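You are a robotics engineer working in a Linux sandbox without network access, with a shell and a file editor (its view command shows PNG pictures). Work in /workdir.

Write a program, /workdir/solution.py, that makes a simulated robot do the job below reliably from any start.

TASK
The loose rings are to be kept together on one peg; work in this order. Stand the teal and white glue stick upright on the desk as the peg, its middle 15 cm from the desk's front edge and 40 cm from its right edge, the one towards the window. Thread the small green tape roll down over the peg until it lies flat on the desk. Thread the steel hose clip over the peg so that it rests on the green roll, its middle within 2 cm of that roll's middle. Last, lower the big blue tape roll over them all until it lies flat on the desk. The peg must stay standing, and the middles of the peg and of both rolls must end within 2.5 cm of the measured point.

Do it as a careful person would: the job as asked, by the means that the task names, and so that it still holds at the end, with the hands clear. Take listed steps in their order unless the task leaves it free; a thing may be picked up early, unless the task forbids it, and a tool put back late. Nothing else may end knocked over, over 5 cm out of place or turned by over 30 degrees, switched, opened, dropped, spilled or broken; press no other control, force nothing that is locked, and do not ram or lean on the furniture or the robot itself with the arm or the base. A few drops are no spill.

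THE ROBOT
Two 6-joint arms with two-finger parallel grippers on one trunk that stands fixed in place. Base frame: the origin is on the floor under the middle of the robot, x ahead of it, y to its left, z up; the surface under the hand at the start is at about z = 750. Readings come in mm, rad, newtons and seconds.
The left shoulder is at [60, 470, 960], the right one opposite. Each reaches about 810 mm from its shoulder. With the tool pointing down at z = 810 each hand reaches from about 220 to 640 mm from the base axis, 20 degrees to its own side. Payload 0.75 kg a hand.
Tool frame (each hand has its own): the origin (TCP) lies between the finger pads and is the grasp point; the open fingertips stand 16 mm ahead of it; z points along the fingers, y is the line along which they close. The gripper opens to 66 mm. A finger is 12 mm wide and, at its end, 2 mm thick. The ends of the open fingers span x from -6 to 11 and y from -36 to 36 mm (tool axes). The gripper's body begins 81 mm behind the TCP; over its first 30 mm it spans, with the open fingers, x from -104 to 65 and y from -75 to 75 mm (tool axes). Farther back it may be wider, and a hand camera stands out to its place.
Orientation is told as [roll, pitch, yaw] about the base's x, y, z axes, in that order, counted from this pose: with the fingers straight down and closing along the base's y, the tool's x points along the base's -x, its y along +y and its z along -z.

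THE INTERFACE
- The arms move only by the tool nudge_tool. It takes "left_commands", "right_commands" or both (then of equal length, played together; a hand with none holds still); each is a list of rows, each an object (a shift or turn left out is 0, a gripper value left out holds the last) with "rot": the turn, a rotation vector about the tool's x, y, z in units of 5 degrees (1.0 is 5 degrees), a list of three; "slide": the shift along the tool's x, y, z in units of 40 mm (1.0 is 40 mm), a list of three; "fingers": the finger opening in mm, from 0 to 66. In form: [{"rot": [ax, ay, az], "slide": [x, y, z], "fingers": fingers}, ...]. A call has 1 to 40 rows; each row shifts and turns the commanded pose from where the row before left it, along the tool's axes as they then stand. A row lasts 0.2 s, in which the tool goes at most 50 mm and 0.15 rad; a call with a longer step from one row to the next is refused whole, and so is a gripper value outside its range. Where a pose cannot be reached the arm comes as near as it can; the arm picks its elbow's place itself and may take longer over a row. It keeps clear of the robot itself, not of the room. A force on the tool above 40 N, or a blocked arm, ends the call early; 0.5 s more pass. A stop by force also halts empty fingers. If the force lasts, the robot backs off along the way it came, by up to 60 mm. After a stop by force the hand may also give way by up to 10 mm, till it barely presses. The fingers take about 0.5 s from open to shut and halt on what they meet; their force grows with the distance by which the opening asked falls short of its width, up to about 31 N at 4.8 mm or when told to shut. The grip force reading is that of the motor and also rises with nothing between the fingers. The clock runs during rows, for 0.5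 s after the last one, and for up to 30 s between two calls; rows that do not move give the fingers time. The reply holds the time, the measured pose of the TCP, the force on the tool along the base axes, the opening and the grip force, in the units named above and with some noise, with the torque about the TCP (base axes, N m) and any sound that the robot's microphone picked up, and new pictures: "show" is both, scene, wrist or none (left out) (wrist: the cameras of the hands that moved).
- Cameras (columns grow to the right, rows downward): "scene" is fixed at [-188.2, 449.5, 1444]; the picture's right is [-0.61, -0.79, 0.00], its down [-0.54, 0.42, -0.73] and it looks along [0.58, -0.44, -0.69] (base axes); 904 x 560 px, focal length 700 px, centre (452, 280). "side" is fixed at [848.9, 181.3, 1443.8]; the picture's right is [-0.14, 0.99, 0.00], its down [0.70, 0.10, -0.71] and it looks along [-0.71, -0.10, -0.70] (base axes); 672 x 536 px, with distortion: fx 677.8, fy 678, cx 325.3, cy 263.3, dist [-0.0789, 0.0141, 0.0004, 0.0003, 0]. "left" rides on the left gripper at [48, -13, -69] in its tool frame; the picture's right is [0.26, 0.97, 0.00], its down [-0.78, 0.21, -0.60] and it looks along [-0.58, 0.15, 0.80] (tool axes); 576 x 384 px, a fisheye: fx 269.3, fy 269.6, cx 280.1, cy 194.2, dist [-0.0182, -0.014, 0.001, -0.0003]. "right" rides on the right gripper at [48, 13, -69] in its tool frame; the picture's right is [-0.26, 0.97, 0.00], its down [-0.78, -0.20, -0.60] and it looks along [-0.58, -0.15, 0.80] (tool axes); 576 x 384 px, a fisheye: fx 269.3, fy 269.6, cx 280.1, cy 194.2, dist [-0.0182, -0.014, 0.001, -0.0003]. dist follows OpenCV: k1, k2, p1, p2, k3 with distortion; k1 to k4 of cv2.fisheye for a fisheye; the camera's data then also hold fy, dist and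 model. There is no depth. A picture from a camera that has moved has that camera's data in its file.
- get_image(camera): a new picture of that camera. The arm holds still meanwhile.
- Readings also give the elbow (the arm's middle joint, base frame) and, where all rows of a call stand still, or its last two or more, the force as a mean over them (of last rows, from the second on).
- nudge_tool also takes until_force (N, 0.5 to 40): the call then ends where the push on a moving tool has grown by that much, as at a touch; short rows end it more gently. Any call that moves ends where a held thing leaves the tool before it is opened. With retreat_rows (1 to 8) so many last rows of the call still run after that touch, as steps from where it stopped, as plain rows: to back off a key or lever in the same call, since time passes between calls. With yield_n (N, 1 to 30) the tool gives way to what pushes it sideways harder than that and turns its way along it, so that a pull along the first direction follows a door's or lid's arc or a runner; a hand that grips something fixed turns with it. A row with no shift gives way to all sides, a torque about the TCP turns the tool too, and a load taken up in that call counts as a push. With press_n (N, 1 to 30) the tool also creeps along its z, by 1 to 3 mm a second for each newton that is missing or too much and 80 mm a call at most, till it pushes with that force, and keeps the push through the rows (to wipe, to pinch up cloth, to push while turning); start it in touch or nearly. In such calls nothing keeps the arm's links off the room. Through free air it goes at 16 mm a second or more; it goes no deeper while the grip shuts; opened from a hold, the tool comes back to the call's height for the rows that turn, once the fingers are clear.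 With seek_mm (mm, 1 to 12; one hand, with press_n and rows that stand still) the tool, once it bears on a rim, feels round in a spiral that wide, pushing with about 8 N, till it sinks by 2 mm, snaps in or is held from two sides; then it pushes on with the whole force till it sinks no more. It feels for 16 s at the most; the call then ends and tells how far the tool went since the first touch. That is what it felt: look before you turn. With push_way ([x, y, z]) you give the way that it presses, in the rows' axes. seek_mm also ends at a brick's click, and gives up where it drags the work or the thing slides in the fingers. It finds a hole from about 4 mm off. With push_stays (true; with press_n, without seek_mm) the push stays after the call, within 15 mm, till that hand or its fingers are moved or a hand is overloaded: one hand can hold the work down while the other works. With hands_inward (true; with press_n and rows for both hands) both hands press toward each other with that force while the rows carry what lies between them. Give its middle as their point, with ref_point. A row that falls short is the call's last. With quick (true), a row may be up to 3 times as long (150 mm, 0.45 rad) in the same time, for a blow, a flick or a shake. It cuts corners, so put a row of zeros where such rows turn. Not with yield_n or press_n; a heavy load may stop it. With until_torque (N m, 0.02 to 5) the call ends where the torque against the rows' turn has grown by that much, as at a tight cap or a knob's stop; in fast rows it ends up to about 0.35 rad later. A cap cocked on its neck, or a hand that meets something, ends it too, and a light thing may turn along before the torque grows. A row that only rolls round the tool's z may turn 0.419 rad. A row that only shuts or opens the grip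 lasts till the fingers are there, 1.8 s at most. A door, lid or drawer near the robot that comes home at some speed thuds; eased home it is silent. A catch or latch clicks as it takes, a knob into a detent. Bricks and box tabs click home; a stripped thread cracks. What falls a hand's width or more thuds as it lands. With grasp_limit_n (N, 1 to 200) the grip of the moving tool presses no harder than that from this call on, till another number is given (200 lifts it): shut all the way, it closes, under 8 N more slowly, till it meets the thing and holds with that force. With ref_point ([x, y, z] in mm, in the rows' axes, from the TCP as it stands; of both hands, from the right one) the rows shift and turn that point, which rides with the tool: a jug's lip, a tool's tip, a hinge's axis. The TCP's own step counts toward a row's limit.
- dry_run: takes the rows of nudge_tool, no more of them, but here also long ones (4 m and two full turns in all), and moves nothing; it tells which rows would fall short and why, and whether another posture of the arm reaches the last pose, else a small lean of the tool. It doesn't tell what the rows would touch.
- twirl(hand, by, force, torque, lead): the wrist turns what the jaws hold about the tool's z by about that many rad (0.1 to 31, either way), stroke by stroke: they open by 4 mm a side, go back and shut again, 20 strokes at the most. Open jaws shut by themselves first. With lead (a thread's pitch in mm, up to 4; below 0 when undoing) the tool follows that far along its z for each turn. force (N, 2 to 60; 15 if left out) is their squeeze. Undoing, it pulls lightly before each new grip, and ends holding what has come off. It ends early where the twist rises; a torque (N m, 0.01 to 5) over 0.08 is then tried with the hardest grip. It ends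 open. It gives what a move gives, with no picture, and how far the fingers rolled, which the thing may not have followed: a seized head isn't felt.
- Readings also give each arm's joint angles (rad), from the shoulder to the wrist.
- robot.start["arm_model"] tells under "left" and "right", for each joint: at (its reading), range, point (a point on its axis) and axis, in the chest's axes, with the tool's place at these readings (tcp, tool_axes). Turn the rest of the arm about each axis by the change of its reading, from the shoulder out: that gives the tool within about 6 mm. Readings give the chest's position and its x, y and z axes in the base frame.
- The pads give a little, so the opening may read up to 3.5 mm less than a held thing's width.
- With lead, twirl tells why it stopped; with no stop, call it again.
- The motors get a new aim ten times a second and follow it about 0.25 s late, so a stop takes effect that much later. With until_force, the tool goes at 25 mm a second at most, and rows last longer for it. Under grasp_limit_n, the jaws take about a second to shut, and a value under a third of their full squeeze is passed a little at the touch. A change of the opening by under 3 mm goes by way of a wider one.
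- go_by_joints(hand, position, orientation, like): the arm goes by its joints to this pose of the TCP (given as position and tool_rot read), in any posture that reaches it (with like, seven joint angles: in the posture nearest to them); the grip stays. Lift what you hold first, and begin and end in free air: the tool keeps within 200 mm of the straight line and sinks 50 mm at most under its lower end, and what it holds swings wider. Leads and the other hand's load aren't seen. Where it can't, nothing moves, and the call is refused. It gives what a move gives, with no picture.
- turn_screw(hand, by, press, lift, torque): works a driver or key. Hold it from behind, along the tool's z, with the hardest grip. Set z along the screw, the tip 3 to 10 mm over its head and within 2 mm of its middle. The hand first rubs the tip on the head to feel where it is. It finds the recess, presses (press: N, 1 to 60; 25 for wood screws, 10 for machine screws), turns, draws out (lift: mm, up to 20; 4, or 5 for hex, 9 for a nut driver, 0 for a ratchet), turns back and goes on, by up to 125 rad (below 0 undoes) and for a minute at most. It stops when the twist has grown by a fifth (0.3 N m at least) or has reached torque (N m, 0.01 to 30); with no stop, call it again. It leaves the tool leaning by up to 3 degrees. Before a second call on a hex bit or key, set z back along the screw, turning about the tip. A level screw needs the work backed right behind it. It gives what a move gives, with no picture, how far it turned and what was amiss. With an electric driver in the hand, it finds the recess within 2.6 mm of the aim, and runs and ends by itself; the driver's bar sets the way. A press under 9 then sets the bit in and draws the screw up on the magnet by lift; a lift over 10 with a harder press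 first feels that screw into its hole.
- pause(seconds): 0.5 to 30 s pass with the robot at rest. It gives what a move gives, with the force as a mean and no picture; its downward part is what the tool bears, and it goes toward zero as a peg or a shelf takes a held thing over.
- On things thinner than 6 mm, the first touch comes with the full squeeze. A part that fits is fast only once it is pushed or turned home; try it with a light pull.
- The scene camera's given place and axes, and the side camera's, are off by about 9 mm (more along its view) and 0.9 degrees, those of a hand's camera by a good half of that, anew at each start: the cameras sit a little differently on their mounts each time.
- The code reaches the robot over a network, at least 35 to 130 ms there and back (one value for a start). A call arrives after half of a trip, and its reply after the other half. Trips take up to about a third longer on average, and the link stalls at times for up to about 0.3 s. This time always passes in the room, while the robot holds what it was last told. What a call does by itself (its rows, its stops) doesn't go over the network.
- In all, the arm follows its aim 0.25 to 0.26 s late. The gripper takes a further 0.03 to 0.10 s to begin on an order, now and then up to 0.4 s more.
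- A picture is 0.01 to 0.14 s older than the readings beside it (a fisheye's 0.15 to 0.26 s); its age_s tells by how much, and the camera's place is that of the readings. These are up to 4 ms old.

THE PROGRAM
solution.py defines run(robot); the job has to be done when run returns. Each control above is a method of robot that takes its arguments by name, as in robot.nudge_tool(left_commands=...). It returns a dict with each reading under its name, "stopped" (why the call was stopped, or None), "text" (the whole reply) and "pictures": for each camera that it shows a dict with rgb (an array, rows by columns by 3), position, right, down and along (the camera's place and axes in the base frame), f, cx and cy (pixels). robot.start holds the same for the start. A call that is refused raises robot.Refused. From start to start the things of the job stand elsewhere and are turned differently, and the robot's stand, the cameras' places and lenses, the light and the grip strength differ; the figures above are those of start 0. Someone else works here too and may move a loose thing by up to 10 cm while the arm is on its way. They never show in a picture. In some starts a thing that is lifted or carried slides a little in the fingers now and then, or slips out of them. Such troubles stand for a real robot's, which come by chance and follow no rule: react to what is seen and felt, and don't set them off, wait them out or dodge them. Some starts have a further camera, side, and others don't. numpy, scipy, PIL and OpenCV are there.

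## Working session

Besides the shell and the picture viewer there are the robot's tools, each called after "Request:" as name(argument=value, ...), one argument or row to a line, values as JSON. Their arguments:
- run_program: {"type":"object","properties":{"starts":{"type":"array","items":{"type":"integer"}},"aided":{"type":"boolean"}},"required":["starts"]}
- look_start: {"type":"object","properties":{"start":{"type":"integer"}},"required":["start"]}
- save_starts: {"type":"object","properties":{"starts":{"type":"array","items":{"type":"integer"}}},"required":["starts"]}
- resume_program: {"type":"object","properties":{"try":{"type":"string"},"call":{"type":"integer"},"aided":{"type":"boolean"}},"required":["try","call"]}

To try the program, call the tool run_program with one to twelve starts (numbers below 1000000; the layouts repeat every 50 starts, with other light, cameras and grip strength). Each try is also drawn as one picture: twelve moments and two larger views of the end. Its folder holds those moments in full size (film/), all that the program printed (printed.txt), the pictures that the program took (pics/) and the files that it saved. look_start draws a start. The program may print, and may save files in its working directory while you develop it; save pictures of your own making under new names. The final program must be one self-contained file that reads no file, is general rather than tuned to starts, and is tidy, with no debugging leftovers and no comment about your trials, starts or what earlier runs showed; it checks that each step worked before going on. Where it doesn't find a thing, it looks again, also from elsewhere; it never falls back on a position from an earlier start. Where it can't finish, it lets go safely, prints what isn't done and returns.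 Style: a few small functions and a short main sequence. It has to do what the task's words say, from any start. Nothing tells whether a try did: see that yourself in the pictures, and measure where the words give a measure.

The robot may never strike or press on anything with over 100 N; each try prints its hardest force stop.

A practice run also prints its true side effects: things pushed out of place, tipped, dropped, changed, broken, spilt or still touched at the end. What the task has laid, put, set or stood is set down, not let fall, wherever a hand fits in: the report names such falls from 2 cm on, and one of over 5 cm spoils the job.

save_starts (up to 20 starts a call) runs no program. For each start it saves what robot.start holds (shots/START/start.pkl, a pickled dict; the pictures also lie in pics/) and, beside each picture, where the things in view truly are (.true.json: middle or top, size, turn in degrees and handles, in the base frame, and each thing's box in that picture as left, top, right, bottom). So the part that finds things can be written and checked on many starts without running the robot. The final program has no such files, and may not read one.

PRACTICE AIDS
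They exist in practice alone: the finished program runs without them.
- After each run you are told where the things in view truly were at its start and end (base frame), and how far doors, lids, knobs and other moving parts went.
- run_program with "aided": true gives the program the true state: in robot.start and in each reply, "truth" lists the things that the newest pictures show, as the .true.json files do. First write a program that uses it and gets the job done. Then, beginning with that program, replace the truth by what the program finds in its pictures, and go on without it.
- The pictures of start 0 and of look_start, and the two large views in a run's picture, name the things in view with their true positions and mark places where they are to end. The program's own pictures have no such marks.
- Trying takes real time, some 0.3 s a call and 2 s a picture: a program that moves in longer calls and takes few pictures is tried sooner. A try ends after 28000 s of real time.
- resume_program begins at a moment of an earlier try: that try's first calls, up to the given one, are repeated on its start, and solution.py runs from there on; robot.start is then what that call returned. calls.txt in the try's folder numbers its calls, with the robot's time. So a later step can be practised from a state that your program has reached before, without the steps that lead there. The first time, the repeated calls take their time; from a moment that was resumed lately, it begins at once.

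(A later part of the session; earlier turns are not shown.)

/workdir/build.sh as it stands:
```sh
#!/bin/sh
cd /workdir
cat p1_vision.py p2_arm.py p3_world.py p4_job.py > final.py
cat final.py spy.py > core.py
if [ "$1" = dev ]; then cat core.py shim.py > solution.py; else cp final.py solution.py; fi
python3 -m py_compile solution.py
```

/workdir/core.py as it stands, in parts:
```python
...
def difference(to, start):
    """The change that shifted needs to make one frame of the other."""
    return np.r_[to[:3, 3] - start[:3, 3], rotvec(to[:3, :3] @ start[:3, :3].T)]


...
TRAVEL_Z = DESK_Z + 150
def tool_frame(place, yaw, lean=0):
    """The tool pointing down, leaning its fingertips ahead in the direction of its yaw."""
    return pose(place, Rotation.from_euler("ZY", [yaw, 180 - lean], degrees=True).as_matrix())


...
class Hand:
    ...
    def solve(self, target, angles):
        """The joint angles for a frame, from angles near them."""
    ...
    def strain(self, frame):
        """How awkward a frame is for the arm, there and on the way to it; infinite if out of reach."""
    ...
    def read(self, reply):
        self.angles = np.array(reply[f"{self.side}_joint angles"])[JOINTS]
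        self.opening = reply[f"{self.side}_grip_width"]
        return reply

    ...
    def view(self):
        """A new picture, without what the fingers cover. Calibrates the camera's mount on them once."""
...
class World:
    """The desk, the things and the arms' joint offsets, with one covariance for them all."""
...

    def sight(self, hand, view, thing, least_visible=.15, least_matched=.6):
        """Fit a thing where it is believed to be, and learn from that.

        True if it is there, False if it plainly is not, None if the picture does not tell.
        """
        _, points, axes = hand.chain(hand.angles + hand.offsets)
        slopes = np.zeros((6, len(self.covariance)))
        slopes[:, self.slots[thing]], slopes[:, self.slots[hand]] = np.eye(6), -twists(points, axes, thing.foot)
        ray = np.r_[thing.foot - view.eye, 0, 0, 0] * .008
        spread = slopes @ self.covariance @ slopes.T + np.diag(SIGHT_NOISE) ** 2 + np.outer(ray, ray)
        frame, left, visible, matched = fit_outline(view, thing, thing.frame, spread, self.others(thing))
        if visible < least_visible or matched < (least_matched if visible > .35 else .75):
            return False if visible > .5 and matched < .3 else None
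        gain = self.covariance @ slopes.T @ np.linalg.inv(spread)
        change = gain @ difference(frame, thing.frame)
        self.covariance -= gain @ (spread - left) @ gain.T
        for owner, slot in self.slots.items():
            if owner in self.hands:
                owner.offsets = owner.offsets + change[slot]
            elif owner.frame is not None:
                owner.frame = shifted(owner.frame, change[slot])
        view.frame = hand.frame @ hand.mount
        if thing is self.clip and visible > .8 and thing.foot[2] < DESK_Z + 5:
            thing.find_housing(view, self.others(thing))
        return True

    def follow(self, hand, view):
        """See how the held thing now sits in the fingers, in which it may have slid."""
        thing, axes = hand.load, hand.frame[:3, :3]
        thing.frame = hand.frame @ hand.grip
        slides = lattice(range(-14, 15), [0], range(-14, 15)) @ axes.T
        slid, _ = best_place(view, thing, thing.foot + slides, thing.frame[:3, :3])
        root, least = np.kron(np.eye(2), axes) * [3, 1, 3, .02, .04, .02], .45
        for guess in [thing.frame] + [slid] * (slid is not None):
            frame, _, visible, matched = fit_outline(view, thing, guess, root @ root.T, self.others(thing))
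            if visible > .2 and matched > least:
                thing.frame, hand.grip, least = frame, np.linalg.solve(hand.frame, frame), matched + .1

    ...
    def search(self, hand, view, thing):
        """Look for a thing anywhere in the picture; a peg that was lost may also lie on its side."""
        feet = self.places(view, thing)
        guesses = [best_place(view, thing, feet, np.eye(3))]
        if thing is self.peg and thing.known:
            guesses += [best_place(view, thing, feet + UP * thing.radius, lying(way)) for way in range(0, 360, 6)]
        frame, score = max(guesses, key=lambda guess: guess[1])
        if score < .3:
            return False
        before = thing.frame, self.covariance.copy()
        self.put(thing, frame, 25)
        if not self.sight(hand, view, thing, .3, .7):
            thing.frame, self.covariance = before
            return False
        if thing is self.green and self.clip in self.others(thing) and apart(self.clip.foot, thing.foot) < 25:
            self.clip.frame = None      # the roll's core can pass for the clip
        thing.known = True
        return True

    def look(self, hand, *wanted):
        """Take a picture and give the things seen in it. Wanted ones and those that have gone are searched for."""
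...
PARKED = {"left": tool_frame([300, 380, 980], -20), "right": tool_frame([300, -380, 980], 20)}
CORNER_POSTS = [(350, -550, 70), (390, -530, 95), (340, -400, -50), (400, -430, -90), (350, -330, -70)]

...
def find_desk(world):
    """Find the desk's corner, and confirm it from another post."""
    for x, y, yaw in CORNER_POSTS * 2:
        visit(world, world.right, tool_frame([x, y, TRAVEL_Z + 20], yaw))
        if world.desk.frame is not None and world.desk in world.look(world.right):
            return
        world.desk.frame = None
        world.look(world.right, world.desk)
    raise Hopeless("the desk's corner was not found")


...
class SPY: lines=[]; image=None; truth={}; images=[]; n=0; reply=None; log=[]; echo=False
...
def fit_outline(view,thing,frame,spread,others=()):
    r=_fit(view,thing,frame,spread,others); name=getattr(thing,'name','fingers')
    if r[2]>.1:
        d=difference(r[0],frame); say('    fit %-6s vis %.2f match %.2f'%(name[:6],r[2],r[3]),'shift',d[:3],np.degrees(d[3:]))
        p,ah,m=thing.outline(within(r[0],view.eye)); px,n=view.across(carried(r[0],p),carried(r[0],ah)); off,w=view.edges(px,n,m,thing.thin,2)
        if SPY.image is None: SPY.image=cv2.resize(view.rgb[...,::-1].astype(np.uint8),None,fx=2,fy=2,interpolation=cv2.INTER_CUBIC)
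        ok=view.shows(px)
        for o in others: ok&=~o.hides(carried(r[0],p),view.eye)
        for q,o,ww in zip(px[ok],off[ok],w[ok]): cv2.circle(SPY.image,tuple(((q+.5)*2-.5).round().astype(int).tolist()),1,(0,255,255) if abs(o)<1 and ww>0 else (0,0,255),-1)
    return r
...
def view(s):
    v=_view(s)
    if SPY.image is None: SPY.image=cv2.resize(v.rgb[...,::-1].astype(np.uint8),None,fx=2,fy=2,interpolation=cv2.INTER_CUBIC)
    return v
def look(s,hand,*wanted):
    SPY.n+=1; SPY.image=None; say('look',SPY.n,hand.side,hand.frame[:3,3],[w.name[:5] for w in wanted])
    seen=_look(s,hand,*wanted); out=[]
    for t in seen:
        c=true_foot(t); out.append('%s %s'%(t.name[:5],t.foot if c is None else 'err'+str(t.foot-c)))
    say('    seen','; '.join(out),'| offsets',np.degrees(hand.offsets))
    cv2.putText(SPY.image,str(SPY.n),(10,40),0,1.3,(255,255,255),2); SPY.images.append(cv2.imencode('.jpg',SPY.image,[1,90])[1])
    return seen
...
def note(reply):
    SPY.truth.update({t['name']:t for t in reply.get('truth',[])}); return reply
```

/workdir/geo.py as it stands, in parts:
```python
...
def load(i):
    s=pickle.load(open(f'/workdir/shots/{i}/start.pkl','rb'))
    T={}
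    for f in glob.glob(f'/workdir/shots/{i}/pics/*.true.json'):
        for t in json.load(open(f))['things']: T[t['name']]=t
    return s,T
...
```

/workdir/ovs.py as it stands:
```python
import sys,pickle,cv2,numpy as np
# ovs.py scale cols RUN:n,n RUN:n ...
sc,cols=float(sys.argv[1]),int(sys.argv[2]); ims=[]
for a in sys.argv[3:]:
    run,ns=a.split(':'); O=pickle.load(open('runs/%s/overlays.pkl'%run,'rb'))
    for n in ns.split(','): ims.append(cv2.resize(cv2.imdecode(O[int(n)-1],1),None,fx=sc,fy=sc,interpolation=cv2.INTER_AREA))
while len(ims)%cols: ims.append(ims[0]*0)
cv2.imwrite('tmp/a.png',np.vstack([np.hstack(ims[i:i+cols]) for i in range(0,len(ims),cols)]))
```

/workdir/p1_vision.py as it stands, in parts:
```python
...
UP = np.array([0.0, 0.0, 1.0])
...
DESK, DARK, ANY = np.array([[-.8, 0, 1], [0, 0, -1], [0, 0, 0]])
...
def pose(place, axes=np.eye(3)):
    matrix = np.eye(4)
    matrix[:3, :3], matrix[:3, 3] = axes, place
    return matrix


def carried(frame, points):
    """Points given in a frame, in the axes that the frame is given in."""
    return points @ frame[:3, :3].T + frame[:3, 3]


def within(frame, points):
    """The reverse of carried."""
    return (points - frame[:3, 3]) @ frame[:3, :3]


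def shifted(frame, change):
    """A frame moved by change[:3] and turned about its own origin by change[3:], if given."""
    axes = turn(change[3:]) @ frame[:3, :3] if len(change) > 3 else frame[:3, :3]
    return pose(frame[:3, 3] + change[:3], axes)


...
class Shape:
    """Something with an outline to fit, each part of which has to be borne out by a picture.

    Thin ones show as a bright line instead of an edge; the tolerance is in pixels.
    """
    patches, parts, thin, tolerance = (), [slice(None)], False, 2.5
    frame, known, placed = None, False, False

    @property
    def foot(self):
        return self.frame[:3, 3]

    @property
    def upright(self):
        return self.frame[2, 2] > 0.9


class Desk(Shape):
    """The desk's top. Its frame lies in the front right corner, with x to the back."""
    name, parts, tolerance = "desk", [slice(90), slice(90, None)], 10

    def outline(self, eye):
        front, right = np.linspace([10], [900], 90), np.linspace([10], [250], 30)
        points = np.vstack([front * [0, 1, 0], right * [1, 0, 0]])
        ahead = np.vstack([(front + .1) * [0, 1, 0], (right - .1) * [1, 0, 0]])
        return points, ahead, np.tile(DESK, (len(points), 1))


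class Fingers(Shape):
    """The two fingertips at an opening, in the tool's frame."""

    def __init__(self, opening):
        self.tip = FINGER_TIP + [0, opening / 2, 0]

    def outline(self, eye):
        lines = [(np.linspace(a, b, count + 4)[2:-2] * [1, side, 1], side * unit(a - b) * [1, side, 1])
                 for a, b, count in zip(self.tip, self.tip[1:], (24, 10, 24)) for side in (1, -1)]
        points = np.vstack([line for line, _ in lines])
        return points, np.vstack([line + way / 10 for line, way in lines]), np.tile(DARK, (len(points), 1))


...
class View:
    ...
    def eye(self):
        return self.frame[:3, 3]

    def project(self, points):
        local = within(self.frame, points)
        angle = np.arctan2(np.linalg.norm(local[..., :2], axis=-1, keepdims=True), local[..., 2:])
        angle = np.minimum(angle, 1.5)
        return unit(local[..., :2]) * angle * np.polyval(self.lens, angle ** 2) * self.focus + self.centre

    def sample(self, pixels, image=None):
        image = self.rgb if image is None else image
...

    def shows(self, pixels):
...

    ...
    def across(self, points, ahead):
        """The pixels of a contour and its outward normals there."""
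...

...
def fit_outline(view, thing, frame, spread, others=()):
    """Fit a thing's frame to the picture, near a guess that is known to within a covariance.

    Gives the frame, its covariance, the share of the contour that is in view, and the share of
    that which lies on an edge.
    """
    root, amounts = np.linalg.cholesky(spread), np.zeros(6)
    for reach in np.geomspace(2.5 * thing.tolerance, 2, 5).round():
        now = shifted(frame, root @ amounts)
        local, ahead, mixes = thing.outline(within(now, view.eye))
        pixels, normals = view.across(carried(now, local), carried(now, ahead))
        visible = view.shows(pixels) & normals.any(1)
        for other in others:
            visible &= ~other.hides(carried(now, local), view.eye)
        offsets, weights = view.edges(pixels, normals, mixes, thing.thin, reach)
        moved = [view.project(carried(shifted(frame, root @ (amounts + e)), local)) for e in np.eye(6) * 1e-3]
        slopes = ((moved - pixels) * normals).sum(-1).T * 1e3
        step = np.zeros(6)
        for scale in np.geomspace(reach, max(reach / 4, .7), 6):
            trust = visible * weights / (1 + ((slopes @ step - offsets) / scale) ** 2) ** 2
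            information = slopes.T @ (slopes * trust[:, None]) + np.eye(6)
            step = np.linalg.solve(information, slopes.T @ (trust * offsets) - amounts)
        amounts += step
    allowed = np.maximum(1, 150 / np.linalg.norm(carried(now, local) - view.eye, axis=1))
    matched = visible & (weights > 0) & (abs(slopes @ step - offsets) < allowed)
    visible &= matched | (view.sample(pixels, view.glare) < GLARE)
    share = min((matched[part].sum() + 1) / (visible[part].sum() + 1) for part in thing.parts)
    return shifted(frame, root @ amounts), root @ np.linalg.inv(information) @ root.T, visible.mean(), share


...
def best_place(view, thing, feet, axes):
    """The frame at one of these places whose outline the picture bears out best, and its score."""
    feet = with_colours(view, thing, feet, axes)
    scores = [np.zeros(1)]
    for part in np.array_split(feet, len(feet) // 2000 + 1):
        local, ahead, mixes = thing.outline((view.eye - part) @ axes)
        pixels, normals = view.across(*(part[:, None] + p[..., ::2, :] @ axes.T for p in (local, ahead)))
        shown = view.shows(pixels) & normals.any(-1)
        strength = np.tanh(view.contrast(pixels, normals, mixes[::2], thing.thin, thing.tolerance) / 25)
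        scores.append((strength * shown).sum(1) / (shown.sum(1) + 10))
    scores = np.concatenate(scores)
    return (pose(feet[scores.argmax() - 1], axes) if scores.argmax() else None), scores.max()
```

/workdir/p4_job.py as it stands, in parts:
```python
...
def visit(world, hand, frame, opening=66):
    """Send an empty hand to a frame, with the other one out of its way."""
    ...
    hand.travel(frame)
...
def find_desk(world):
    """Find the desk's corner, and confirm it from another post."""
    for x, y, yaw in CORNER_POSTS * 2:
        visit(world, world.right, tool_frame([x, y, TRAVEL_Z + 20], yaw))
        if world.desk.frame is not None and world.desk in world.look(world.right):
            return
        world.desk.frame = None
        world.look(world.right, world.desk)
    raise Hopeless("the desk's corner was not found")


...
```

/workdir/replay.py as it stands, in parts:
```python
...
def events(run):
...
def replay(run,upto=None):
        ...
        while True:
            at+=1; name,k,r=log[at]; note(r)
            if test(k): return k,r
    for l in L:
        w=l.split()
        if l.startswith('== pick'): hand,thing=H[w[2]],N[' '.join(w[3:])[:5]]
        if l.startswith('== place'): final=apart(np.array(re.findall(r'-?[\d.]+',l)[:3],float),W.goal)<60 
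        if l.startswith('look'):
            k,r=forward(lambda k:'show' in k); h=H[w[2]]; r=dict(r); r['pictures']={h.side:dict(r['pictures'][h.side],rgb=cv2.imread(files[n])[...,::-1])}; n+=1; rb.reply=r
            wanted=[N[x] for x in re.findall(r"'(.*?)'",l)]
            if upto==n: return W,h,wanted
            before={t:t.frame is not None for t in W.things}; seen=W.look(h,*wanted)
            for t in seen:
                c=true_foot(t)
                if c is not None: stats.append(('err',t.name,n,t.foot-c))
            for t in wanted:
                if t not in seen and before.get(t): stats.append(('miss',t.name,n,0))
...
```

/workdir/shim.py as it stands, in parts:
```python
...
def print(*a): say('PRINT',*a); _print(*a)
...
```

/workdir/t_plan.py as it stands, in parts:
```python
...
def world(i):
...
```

View /workdir/tmp/a.png

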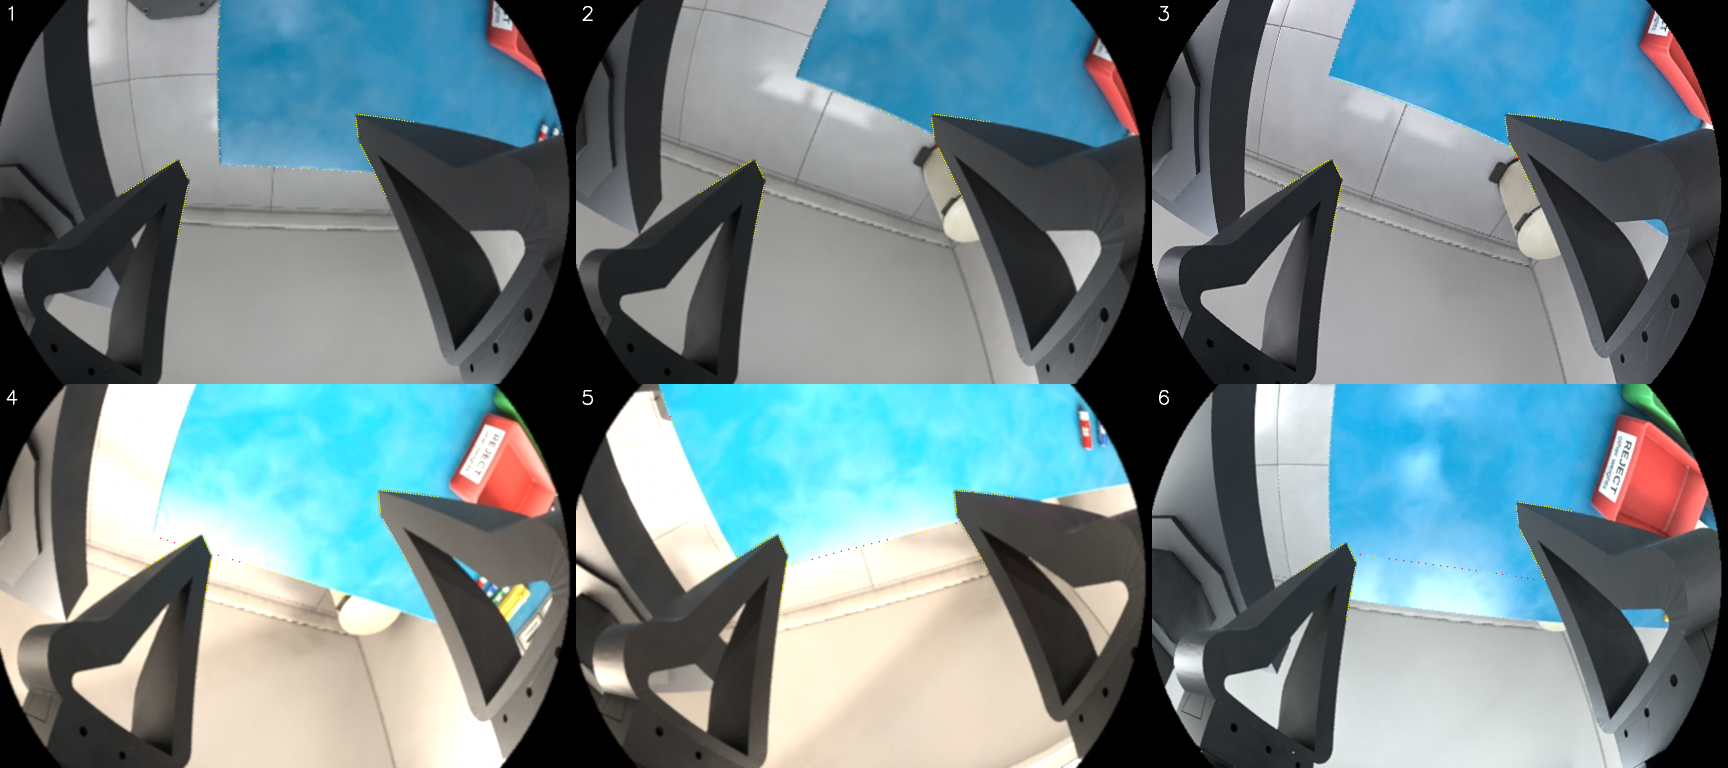

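```bash
cd /workdir; python3 - <<'EOF'
s=open('p1_vision.py').read()
def rep(a,b):
    global s
    assert s.count(a)==1,a
    s=s.replace(a,b)
rep('''    """Something with an outline to fit, each part of which has to be borne out by a picture.
''','''    """Something with an outline to fit, whose equal parts each have to be borne out by a picture.
''')
rep("(), [slice(None)], False, 2.5","(), 1, False, 2.5")
rep('"desk", [slice(90), slice(90, None)], 10','"desk", 2, 10')
rep("np.linspace([10], [900], 90), np.linspace([10], [250], 30)","np.linspace([10], [900], 90), np.linspace([10], [250], 90)")
rep('''    Gives the frame, its covariance, the share of the contour that is in view, and the share of
    that which lies on an edge.''','''    Gives the frame, its covariance, the share of each part that is in view, and the least share of
    that which lies on an edge.''')
rep('''    share = min((matched[part].sum() + 1) / (visible[part].sum() + 1) for part in thing.parts)
    return shifted(frame, root @ amounts), root @ np.linalg.inv(information) @ root.T, visible.mean(), share
''','''    visible, matched = visible.reshape(thing.parts, -1), matched.reshape(thing.parts, -1)
    share = min((matched.sum(1) + 1) / (visible.sum(1) + 1))
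    return shifted(frame, root @ amounts), root @ np.linalg.inv(information) @ root.T, visible.mean(1), share
''')
rep('''    for part in np.array_split(feet, len(feet) // 2000 + 1):
        local, ahead, mixes = thing.outline((view.eye - part) @ axes)
        pixels, normals = view.across(*(part[:, None] + p[..., ::2, :] @ axes.T for p in (local, ahead)))
''','''    for batch in np.array_split(feet, len(feet) // 2000 + 1):
        local, ahead, mixes = thing.outline((view.eye - batch) @ axes)
        pixels, normals = view.across(*(batch[:, None] + p[..., ::2, :] @ axes.T for p in (local, ahead)))
''')
rep('''        scores.append((strength * shown).sum(1) / (shown.sum(1) + 10))
''','''        sums, counts = np.sum(np.split(np.array([strength * shown, shown]), thing.parts, -1), -1).swapaxes(0, 1)
        scores.append((sums / (counts + 10)).min(0))
''')
open('p1_vision.py','w').write(s)
s=open('p3_world.py').read()
rep('''    def sight(self, hand, view, thing, least_visible=.15, least_matched=.6):
        """Fit a thing where it is believed to be, and learn from that.
''','''    def sight(self, hand, view, thing, strict=False):
        """Fit a thing where it is believed to be, and learn from that; strict is for a mere guess.
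''')
rep('''        if visible < least_visible or matched''','''        visible, least_visible, least_matched = (min(visible), .3, .7) if strict else (max(visible), .15, .6)
        if visible < least_visible or matched''')
rep("self.sight(hand, view, thing, .3, .7)","self.sight(hand, view, thing, strict=True)")
rep("if visible > .2 and matched > least","if max(visible) > .2 and matched > least")
open('p3_world.py','w').write(s)
s=open('p4_job.py').read()
rep("CORNER_POSTS = [(350, -550, 70), (390, -530, 95), (340, -400, -50), (400, -430, -90), (350, -330, -70)]",
"CORNER_POSTS = [(350, -550, 70), (390, -540, 95), (330, -480, 80), (380, -610, 60), (420, -450, 100)]")
rep('''    """Find the desk's corner, and confirm it from another post."""''','''    """Find the desk's corner, facing away from the window's glare, and confirm it from another post."""''')
open('p4_job.py','w').write(s)
s=open('spy.py').read()
rep("if r[2]>.1:","if max(r[2])>.1:"); rep("(name[:6],r[2],r[3]),'shift'","(name[:6],max(r[2]),r[3]),'shift'")
open('spy.py','w').write(s)
EOF
./build.sh dev; python3 - <<'EOF'
import pickle
from core import *
class Rb: start=pickle.load(open('shots/33/start.pkl','rb'))
W=World(Rb())
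for x,y,yaw in CORNER_POSTS: print(W.right.strain(tool_frame([x,y,920],yaw)))
EOF
grep -n "plan\|reach" t_plan.py | head
```

```text
0.562859297236376
0.8780618204624578
0.520878901269966
0.5390962104606083
0.7200709566619388
```

Request:
run_program(
  starts=[33],
  aided=true,
)

```text
start 33: the program ran to its end; ended at 407 s after 273 calls; force stops 0; side effects: none; picture: runs/022_start33/film.png
truly, at the start (base frame, mm): glue stick middle [487.0, 83.0, 798.0], turned -132.0 degrees; teal desk front strip top [385.0, 350.0, 750.0], turned -90.0 degrees; insulating tape middle [378.0, -40.0, 759.0], turned -88.0 degrees; hose clip middle [452.0, -208.0, 756.0], turned -73.0 degrees; masking tape middle [386.0, 229.0, 762.0], turned -147.0 degrees; mode dial middle [546.0, 131.0, 802.0], turned to 0.0 degrees (shut 0.0, open 60.0); speed dial middle [546.0, 196.0, 802.0], turned to 90.0 degrees (shut 0.0, open 180.0); blue-spot cap middle [561.0, 33.0, 821.0], turned -90.0 degrees; green-spot cap middle [561.0, -39.0, 821.0], turned -40.0 degrees; rear belt selector middle [546.0, 262.0, 802.0], turned to 0.0 degrees (shut -45.0, open 45.0); blue-topped cylinder middle [561.0, 33.0, 789.0], turned -90.0 degrees; emergency stop button middle [608.0, 129.0, 819.0], slid to 0.0 (shut 0.0, open 6.0); green-topped cylinder middle [561.0, -39.0, 789.0], turned -40.0 degrees; reset button middle [609.0, 180.0, 794.0], slid to -0.0 (shut 0.0, open 3.0); front belt selector middle [546.0, 328.0, 802.0], turned to 0.0 degrees (shut -45.0, open 45.0); jog button middle [609.0, 215.0, 794.0], slid to -0.0 (shut 0.0, open 3.0)
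truly, at the end (base frame, mm): glue stick middle [403.0, -123.0, 798.0], turned 157.0 degrees; teal desk front strip top [385.0, 350.0, 750.0], turned -90.0 degrees; insulating tape middle [404.0, -126.0, 759.0], turned -118.0 degrees; hose clip middle [403.0, -130.0, 775.0], turned -23.0 degrees; masking tape middle [404.0, -123.0, 762.0], turned 99.0 degrees; front belt selector middle [546.0, 328.0, 802.0], turned to 0.0 degrees (shut -45.0, open 45.0); rear belt selector middle [546.0, 262.0, 802.0], turned to 0.0 degrees (shut -45.0, open 45.0); speed dial middle [546.0, 196.0, 802.0], turned to 90.0 degrees (shut 0.0, open 180.0); speed table note middle [569.0, 429.0, 751.0]; power switch middle [609.0, 340.0, 796.0], turned to 11.0 degrees (shut -11.0, open 11.0); reject bin middle [595.0, -285.0, 775.0], turned -90.0 degrees; mode dial middle [546.0, 131.0, 802.0], turned to 0.0 degrees (shut 0.0, open 60.0); jog button middle [609.0, 215.0, 794.0], slid to -0.0 (shut 0.0, open 3.0); reset button middle [609.0, 180.0, 794.0], slid to -0.0 (shut 0.0, open 3.0); front drive wheel middle [641.0, 534.0, 801.0], turned to 0.0 degrees (shut 0.0, open 360.0); pass bin middle [595.0, -155.0, 775.0], turned -90.0 degrees
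truly, parts that move: mode dial turns from 0 (shut) to 60 (open) degrees: 0 at the start, 0 to 0 on the way, 0 at the end; speed dial turns from 0 (shut) to 180 (open) degrees: 90 at the start, 90 to 90 on the way, 90 at the end; rear belt selector turns from -45 (shut) to 45 (open) degrees: 0 at the start, 0 to 0 on the way, 0 at the end; emergency stop button slides from 0 (shut) to 6 (open) mm: 0 at the start, 0 to 0 on the way, 0 at the end; reset button slides from 0 (shut) to 3 (open) mm: -0 at the start, -0 to -0 on the way, -0 at the end; front belt selector turns from -45 (shut) to 45 (open) degrees: 0 at the start, 0 to 0 on the way, 0 at the end; jog button slides from 0 (shut) to 3 (open) mm: -0 at the start, -0 to -0 on the way, -0 at the end; power switch turns from -11 (shut) to 11 (open) degrees: 11 at the start, 11 to 11 on the way, 11 at the end
Trying again: the blue tape roll lies otherwise than planned.
The peg stands with all three rings on it.
```

```bash
cd /workdir; python3 res.py 022; head -22 runs/022_start33/out.txt | cut -c1-170; grep "fit" runs/022_start33/out.txt | awk '{n=$2; v=0;m=0; for(i=1;i<=NF;i++){if($i=="vis")v=$(i+1); if($i=="match")m=$(i+1)}; if(v>.3){c[n]++; if(m<.6)b[n]++; if(m<.8)d[n]++}} END{for(k in c)print k,c[k],b[k]+0,d[k]+0}'; python3 ovs.py 0.5 3 022_start33:1,2,3,25,33,50,60,66,88
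```

```text
022_start33 t=407 glue[ 3. -3.] insu[ 4. -6.] mask[ 4. -3.] 
     L:gl@8 R:gl@23 R:gr@38 R:ho@55 L:bl@70 R:bl@87 [90 PRINT Trying again: the blue tape roll lies otherwise than p] R:bl@91 [107 PRINT The peg stands with all three rings on it.]
    glide left [300. 380. 980.] yaw -20 lean 0 err [ 0.8 -2.6  1.5] t=4
    glide right [ 350. -550.  920.] yaw 70 lean 0 err [-3.4  2.5 -4. ] t=8
look 1 right [ 346.6 -547.5  916. ] ['desk']
    best finger 0.77 [2.4 6.1 4.8] 8788 0.6s
    fit finger vis 1.00 match 0.94 shift [ 0.6  0.7 -1.8] [ 0.3 -0.1 -0.5]
    best desk   0.30 [ 290.4 -505.5  750. ] 2876 0.3s
    seen  | offsets [0. 0. 0. 0. 0. 0.]
    glide right [ 390. -540.  920.] yaw 95 lean 0 err [-0.1  0.5 -0.8] t=12
look 2 right [ 389.9 -539.5  919.2] ['desk']
    best desk   0.79 [ 247.9 -524.7  750. ] 2788 0.2s
    fit desk   vis 1.00 match 0.38 shift [-9.8 14.6  2.2] [ 6.1  3.3 -1.8]
    seen  | offsets [0. 0. 0. 0. 0. 0.]
    glide right [ 330. -480.  920.] yaw 80 lean 0 err [2.6 0.5 3.1] t=15
look 3 right [ 332.6 -479.5  923.1] ['desk']
    best desk   0.78 [ 248.3 -509.3  750. ] 2700 0.2s
    fit desk   vis 0.99 match 0.77 shift [-9.5 -6.3 -1.9] [ 3.7 -0.2  0. ]
    seen desk err[-11.7 -18.3   0. ] | offsets [ 0.   0.1 -0.  -4.   0.   1.7]
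    glide right [ 380. -610.  920.] yaw 60 lean 0 err [-3.6  0.3 -6.9] t=18
look 4 right [ 376.4 -609.7  913.1] []
    fit desk   vis 1.00 match 0.97 shift [-8.5 -1.6  1.5] [ 0.1  1.1 -0.4]
    seen desk err[-10.1  -5.4   0. ] | offsets [ 1.9 -0.4  0.4 -3.5 -0.8  4.6]
    glide right [ 355.6 -227.7  900.4] yaw 80 lean 0 err [ 0.5 -0.4  4.6] t=24
finger 2 0 0
hose 54 1 7
glue 74 2 19
desk 9 1 2
blue 67 1 1
green 58 1 6
```

View /workdir/tmp/a.png

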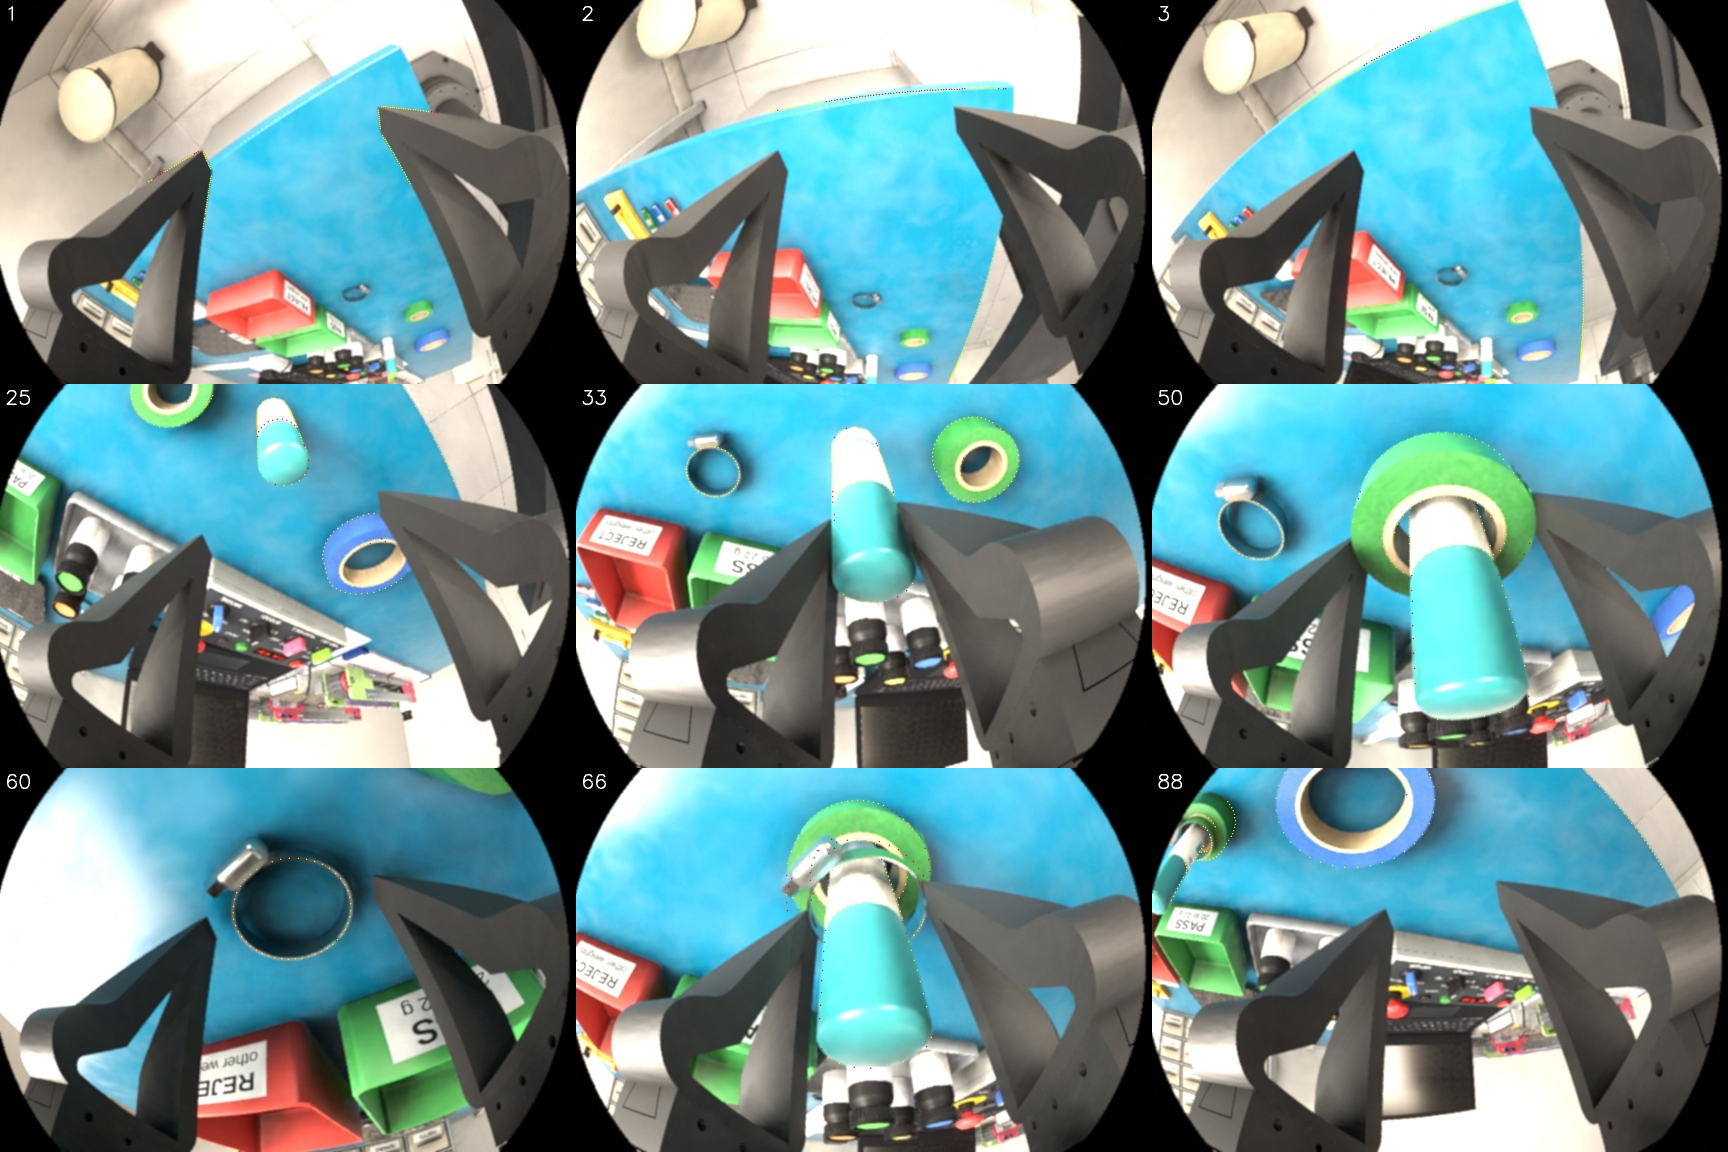

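```bash
cd /workdir; cat > t_slab.py <<'EOF'
from replay import *
run='runs/022_start33'
W,h,_=replay(run,upto=60); log,L,files=events(run); shots=[r for _,k,r in log if 'show' in k]
print(np.degrees(W.right.offsets),W.desk.foot)
for i in (0,1,3):
    r=dict(shots[i]); r['pictures']={'right':dict(r['pictures']['right'],rgb=cv2.imread(files[i])[...,::-1])}; h=W.right; h.robot.reply=r; v=h.view()
    zs=np.arange(30,-70,-3.); P=np.array([[carried(W.desk.frame,np.array([x,0,z])) for x in range(30,90,3)] for z in zs])
    c=v.sample(v.project(P)).mean(1); print(i+1,within(W.desk.frame,v.eye)); print(' '.join('%d:%d'%(z,q[0]) for z,q in zip(zs,c)))
EOF
python3 t_slab.py
```

```text
[ 0.8 -0.8  1.6 -1.4 -4.4  2.1] [ 254.8 -526.   749.8]
1 [ 73.5 -61.1 235.7]
30:111 27:150 24:176 21:169 18:146 15:134 12:137 9:142 6:152 3:173 0:205 -3:232 -6:245 -9:250 -12:251 -15:251 -18:251 -21:251 -24:250 -27:250 -30:250 -33:250 -36:249 -39:249 -42:249 -45:249 -48:249 -51:248 -54:248 -57:248 -60:248 -63:248 -66:248 -69:248
2 [135.2 -55.4 241.9]
30:137 27:168 24:180 21:175 18:169 15:168 12:173 9:182 6:198 3:220 0:240 -3:249 -6:252 -9:254 -12:254 -15:254 -18:254 -21:254 -24:254 -27:254 -30:254 -33:254 -36:254 -39:254 -42:254 -45:254 -48:254 -51:254 -54:254 -57:254 -60:254 -63:254 -66:254 -69:254
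4 [ 100.6 -110.7  232. ]
30:71 27:72 24:72 21:74 18:89 15:152 12:177 9:135 6:101 3:100 0:102 -3:104 -6:117 -9:159 -12:199 -15:213 -18:221 -21:224 -24:227 -27:230 -30:234 -33:239 -36:245 -39:249 -42:250 -45:250 -48:250 -51:250 -54:250 -57:250 -60:249 -63:249 -66:249 -69:249
```

```bash
cd /workdir; python3 - <<'EOF'
s=open('p1_vision.py').read()
old=s[s.index("class Desk(Shape)"):s.index("class Fingers")]
new='''class Desk(Shape):
    """The desk's slab. Its frame lies in the top front right corner, with x to the back."""
    name, parts, tolerance, thickness = "desk", 2, 10, 24

    def outline(self, eye):
        """The front and the right edge; seen from beyond an edge, the slab ends at its underside."""
        front, right = np.linspace([10], [900], 90), np.linspace([10], [250], 90)
        points = np.vstack([front * [0, 1, 0], right * [1, 0, 0]])
        ahead = np.vstack([(front + .1) * [0, 1, 0], (right - .1) * [1, 0, 0]])
        drop = np.repeat(eye[..., :2, None] < 0, 90, -2) * UP * self.thickness
        return points - drop, ahead - drop, np.tile(DESK, (len(points), 1))


'''
open('p1_vision.py','w').write(s.replace(old,new))
EOF
./build.sh dev; cat > t_cposts.py <<'EOF'
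import pickle,itertools
from core import *
rng=np.random.default_rng(0); views=[]
class Rb:
    def nudge_tool(s,**k): return s.start
for s in (0,3,7,12,33,21):
    rb=Rb(); rb.start=pickle.load(open('shots/%d/start.pkl'%s,'rb')); W=World(rb); views.append((W.right,W.right.view()))
res=[]
for x,y,yaw in itertools.product(range(300,421,20),range(-600,-440,20),(60,70,80,90,100)):
    T=tool_frame([x,y,920],yaw)
    if W.right.strain(T)>1.5: continue
    m=[]
    for h,v in views:
        for cx,cy in itertools.product((250,300),(-420,-470,-520)):
            v.frame=shifted(T,rng.normal(size=6)*[8,8,8,.05,.05,.05])@h.mount; D=pose([cx,cy,750]); p,_,_=W.desk.outline(within(D,v.eye))
            m.append(v.shows(v.project(carried(D,p))).reshape(2,-1).mean(1).min())
    res.append((np.percentile(m,10),np.median(m),x,y,yaw))
for r in sorted(res)[::-1][:25]: print(np.round(r,2).tolist())
EOF
python3 t_cposts.py; python3 t_desk2.py 022_start33:1,2,3,4
```

```text
[0.89, 1.0, 300.0, -460.0, 90.0]
[0.87, 0.96, 340.0, -480.0, 100.0]
[0.86, 0.96, 340.0, -500.0, 100.0]
[0.85, 0.92, 360.0, -480.0, 100.0]
[0.83, 0.93, 360.0, -500.0, 100.0]
[0.83, 1.0, 300.0, -480.0, 100.0]
[0.83, 1.0, 320.0, -460.0, 100.0]
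[0.82, 0.94, 320.0, -520.0, 100.0]
[0.82, 1.0, 300.0, -500.0, 100.0]
[0.81, 1.0, 320.0, -480.0, 100.0]
[0.79, 0.99, 320.0, -500.0, 90.0]
[0.78, 0.89, 380.0, -500.0, 100.0]
[0.77, 1.0, 300.0, -480.0, 90.0]
[0.76, 1.0, 320.0, -500.0, 100.0]
[0.76, 0.95, 340.0, -520.0, 100.0]
[0.76, 0.95, 320.0, -480.0, 90.0]
[0.74, 0.89, 360.0, -480.0, 90.0]
[0.74, 0.84, 380.0, -520.0, 100.0]
[0.74, 0.83, 400.0, -480.0, 100.0]
[0.73, 1.0, 320.0, -460.0, 90.0]
[0.73, 0.82, 380.0, -600.0, 90.0]
[0.73, 0.84, 400.0, -520.0, 100.0]
[0.72, 0.99, 300.0, -460.0, 100.0]
[0.72, 0.93, 340.0, -480.0, 90.0]
[0.72, 0.88, 360.0, -520.0, 100.0]
022_start33
  1
  [ 250. -520.  750.]
      best desk   0.34 [ 290.4 -489.5  750. ] 2876 0.4s
      fit desk   vis 0.73 match 0.21 shift [  7.2 -20.   -1. ] [-1.5 -1.9 -0.6]
022_start33
  2
  [ 250. -520.  750.]
      best desk   0.79 [ 247.9 -516.8  750. ] 2796 0.4s
      fit desk   vis 1.00 match 0.38 shift [-9.2 11.1  3.1] [ 6.5  3.4 -2. ]
022_start33
  3
  [ 250. -520.  750.]
      best desk   0.78 [ 248.3 -509.3  750. ] 2708 0.3s
      fit desk   vis 0.99 match 0.78 shift [-9.5 -6.2 -1.9] [ 3.7 -0.2 -0. ]
      seen desk err[-11.7 -18.3   0. ] | offsets [ 0.   0.1 -0.  -4.   0.   1.7]
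022_start33
  4
  [ 250. -520.  750.]
      best desk   0.33 [ 228.7 -507.5  750. ] 3000 0.3s
      fit desk   vis 1.00 match 0.98 shift [8.6 1.  1.3] [1.  0.7 0.3]
```

```bash
cd /workdir; python3 - <<'EOF'
from replay import *
run='runs/022_start33'; log,L,files=events(run); shots=[r for _,k,r in log if 'show' in k]; ims=[]
for i in (1,2):
    rb=Rb(); rb.start=note(log[0][2]); W=World(rb); h=W.right; r=dict(shots[i]); r['pictures']={'right':dict(r['pictures']['right'],rgb=cv2.imread(files[i])[...,::-1])}; rb.reply=r
    W.look(h,W.desk); ims.append(SPY.image[:330])
cv2.imwrite('tmp/a.png',cv2.resize(np.vstack(ims),None,fx=1.4,fy=1.4))
EOF
```

```text
(no output)
```

View /workdir/tmp/a.png

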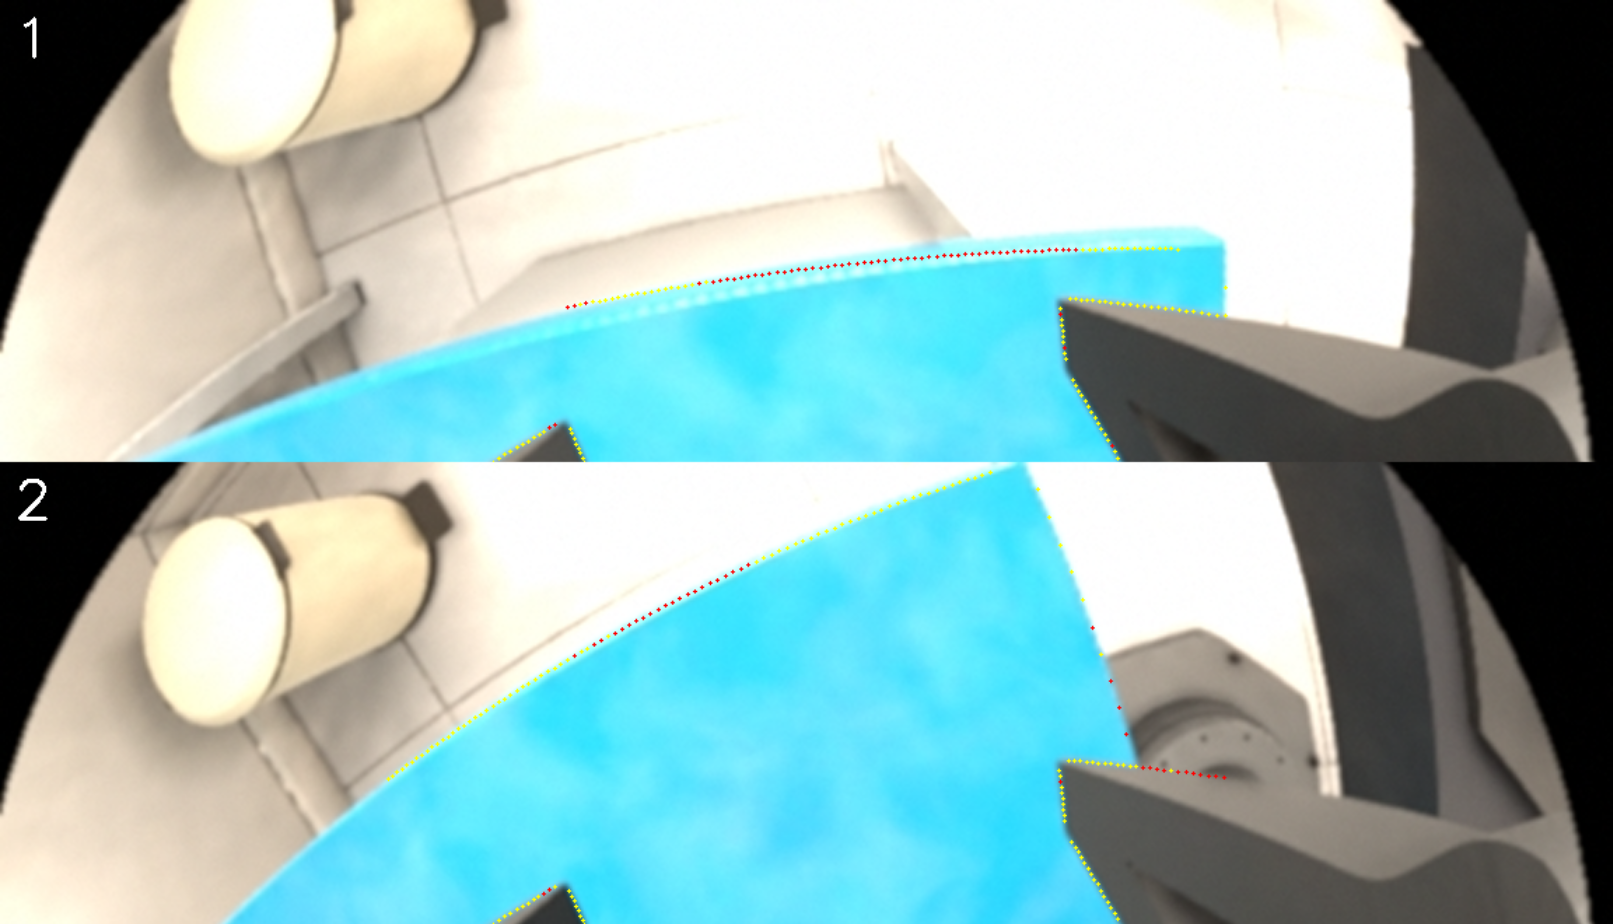

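```bash
cd /workdir; sed -i 's/for x,y,yaw in itertools.product(range(300,421,20),range(-600,-440,20),(60,70,80,90,100)):/for x,y,yaw,lean in itertools.product(range(300,401,20),(-420,-400,-380,-360),(70,80,90,100),(-20,-30)):/; s/T=tool_frame(\[x,y,920\],yaw)/T=tool_frame([x,y,920],yaw,lean)/; s/np.median(m),x,y,yaw))/np.median(m),x,y,yaw,lean,*(T@h.mount)[:3,3],W.right.strain(T)))/' t_cposts.py; python3 t_cposts.py; python3 - <<'EOF'
import pickle
from core import *
class Rb: start=pickle.load(open('shots/33/start.pkl','rb'))
W=World(Rb()); print(np.array(Rb.start['arm_model']['right']['range']).round(2).tolist())
np.set_printoptions(precision=2)
for p in ((320,-400,90,-30),(360,-420,100,-20),(340,-380,80,-30),(300,-420,70,-25)):
    a=W.right.angles; T=tool_frame([*p[:2],920],*p[2:]); s=W.right.frame; c=difference(T,s)
    for k in range(1,21): a=W.right.solve(shifted(s,c*k/20),a)
    print(p,a)
EOF
```

```text
[0.51, 0.54, 300.0, -380.0, 90.0, -20.0, 287.66, -401.11, 1002.11, 0.25]
[0.47, 0.57, 300.0, -360.0, 90.0, -20.0, 287.66, -381.11, 1002.11, 0.22]
[0.46, 0.61, 300.0, -360.0, 80.0, -20.0, 284.18, -378.65, 1002.11, 0.16]
[0.45, 0.51, 300.0, -400.0, 90.0, -20.0, 287.66, -421.11, 1002.11, 0.28]
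[0.44, 0.51, 300.0, -380.0, 100.0, -20.0, 291.51, -402.93, 1002.11, 0.33]
[0.43, 0.6, 300.0, -380.0, 80.0, -20.0, 284.18, -398.65, 1002.11, 0.18]
[0.42, 0.48, 300.0, -420.0, 100.0, -20.0, 291.51, -442.93, 1002.11, 0.41]
[0.42, 0.51, 300.0, -400.0, 100.0, -20.0, 291.51, -422.93, 1002.11, 0.37]
[0.41, 0.49, 320.0, -360.0, 90.0, -20.0, 307.66, -381.11, 1002.11, 0.24]
[0.41, 0.49, 320.0, -380.0, 90.0, -20.0, 307.66, -401.11, 1002.11, 0.27]
[0.41, 0.56, 300.0, -400.0, 80.0, -20.0, 284.18, -418.65, 1002.11, 0.21]
[0.4, 0.49, 300.0, -420.0, 90.0, -20.0, 287.66, -441.11, 1002.11, 0.32]
[0.39, 0.5, 320.0, -380.0, 100.0, -20.0, 311.51, -402.93, 1002.11, 0.36]
[0.39, 0.49, 300.0, -360.0, 80.0, -30.0, 286.71, -364.29, 1004.53, 0.13]
[0.39, 0.48, 320.0, -400.0, 100.0, -20.0, 311.51, -422.93, 1002.11, 0.39]
[0.38, 0.52, 300.0, -360.0, 100.0, -20.0, 291.51, -382.93, 1002.11, 0.3]
[0.38, 0.44, 340.0, -400.0, 100.0, -20.0, 331.51, -422.93, 1002.11, 0.41]
[0.38, 0.51, 320.0, -420.0, 90.0, -20.0, 307.66, -441.11, 1002.11, 0.33]
[0.37, 0.48, 320.0, -400.0, 90.0, -20.0, 307.66, -421.11, 1002.11, 0.3]
[0.37, 0.45, 300.0, -360.0, 90.0, -30.0, 287.66, -366.53, 1004.53, 0.19]
[0.36, 0.46, 340.0, -400.0, 90.0, -20.0, 327.66, -421.11, 1002.11, 0.32]
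[0.36, 0.42, 320.0, -420.0, 100.0, -20.0, 311.51, -442.93, 1002.11, 0.43]
[0.36, 0.49, 340.0, -380.0, 90.0, -20.0, 327.66, -401.11, 1002.11, 0.29]
[0.35, 0.43, 300.0, -380.0, 90.0, -30.0, 287.66, -386.53, 1004.53, 0.21]
[0.34, 0.44, 300.0, -360.0, 100.0, -30.0, 288.98, -368.58, 1004.53, 0.25]
[[-3.05, 3.05], [-1.82, 1.22], [0.0, 0.0], [0.03, 3.11], [-3.05, 3.05], [-1.83, 2.2], [-3.05, 3.05]]
(320, -400, 90, -30) [ 0.58  0.01  2.15 -0.45  1.31 -0.8 ]
(360, -420, 100, -20) [ 0.39 -0.02  2.13 -0.38  1.14 -1.18]
(340, -380, 80, -30) [ 0.57  0.13  2.   -0.38  1.4  -0.69]
(300, -420, 70, -25) [ 0.45 -0.05  2.19 -0.31  1.34 -0.65]
```

```bash
cd /workdir; python3 - <<'EOF'
s=open('p4_job.py').read()
def rep(a,b):
    global s
    assert s.count(a)==1,a
    s=s.replace(a,b)
rep("CORNER_POSTS = [(350, -550, 70), (390, -540, 95), (330, -480, 80), (380, -610, 60), (420, -450, 100)]",
"""# From where the right hand looks for the desk's corner: x, y, yaw and lean.
CORNER_POSTS = [(300, -400, 90, -25), (320, -400, 60, -25), (340, -420, 100, -20), (300, -460, 90, 0),
                (340, -520, 100, 0), (340, -330, 80, -25)]""")
rep('''    for x, y, yaw in CORNER_POSTS * 2:
        visit(world, world.right, tool_frame([x, y, TRAVEL_Z + 20], yaw))''','''    for x, y, yaw, lean in CORNER_POSTS * 2:
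        visit(world, world.right, tool_frame([x, y, TRAVEL_Z + 20], yaw, lean))''')
open('p4_job.py','w').write(s)
EOF
./build.sh dev
```

```text
(no output)
```

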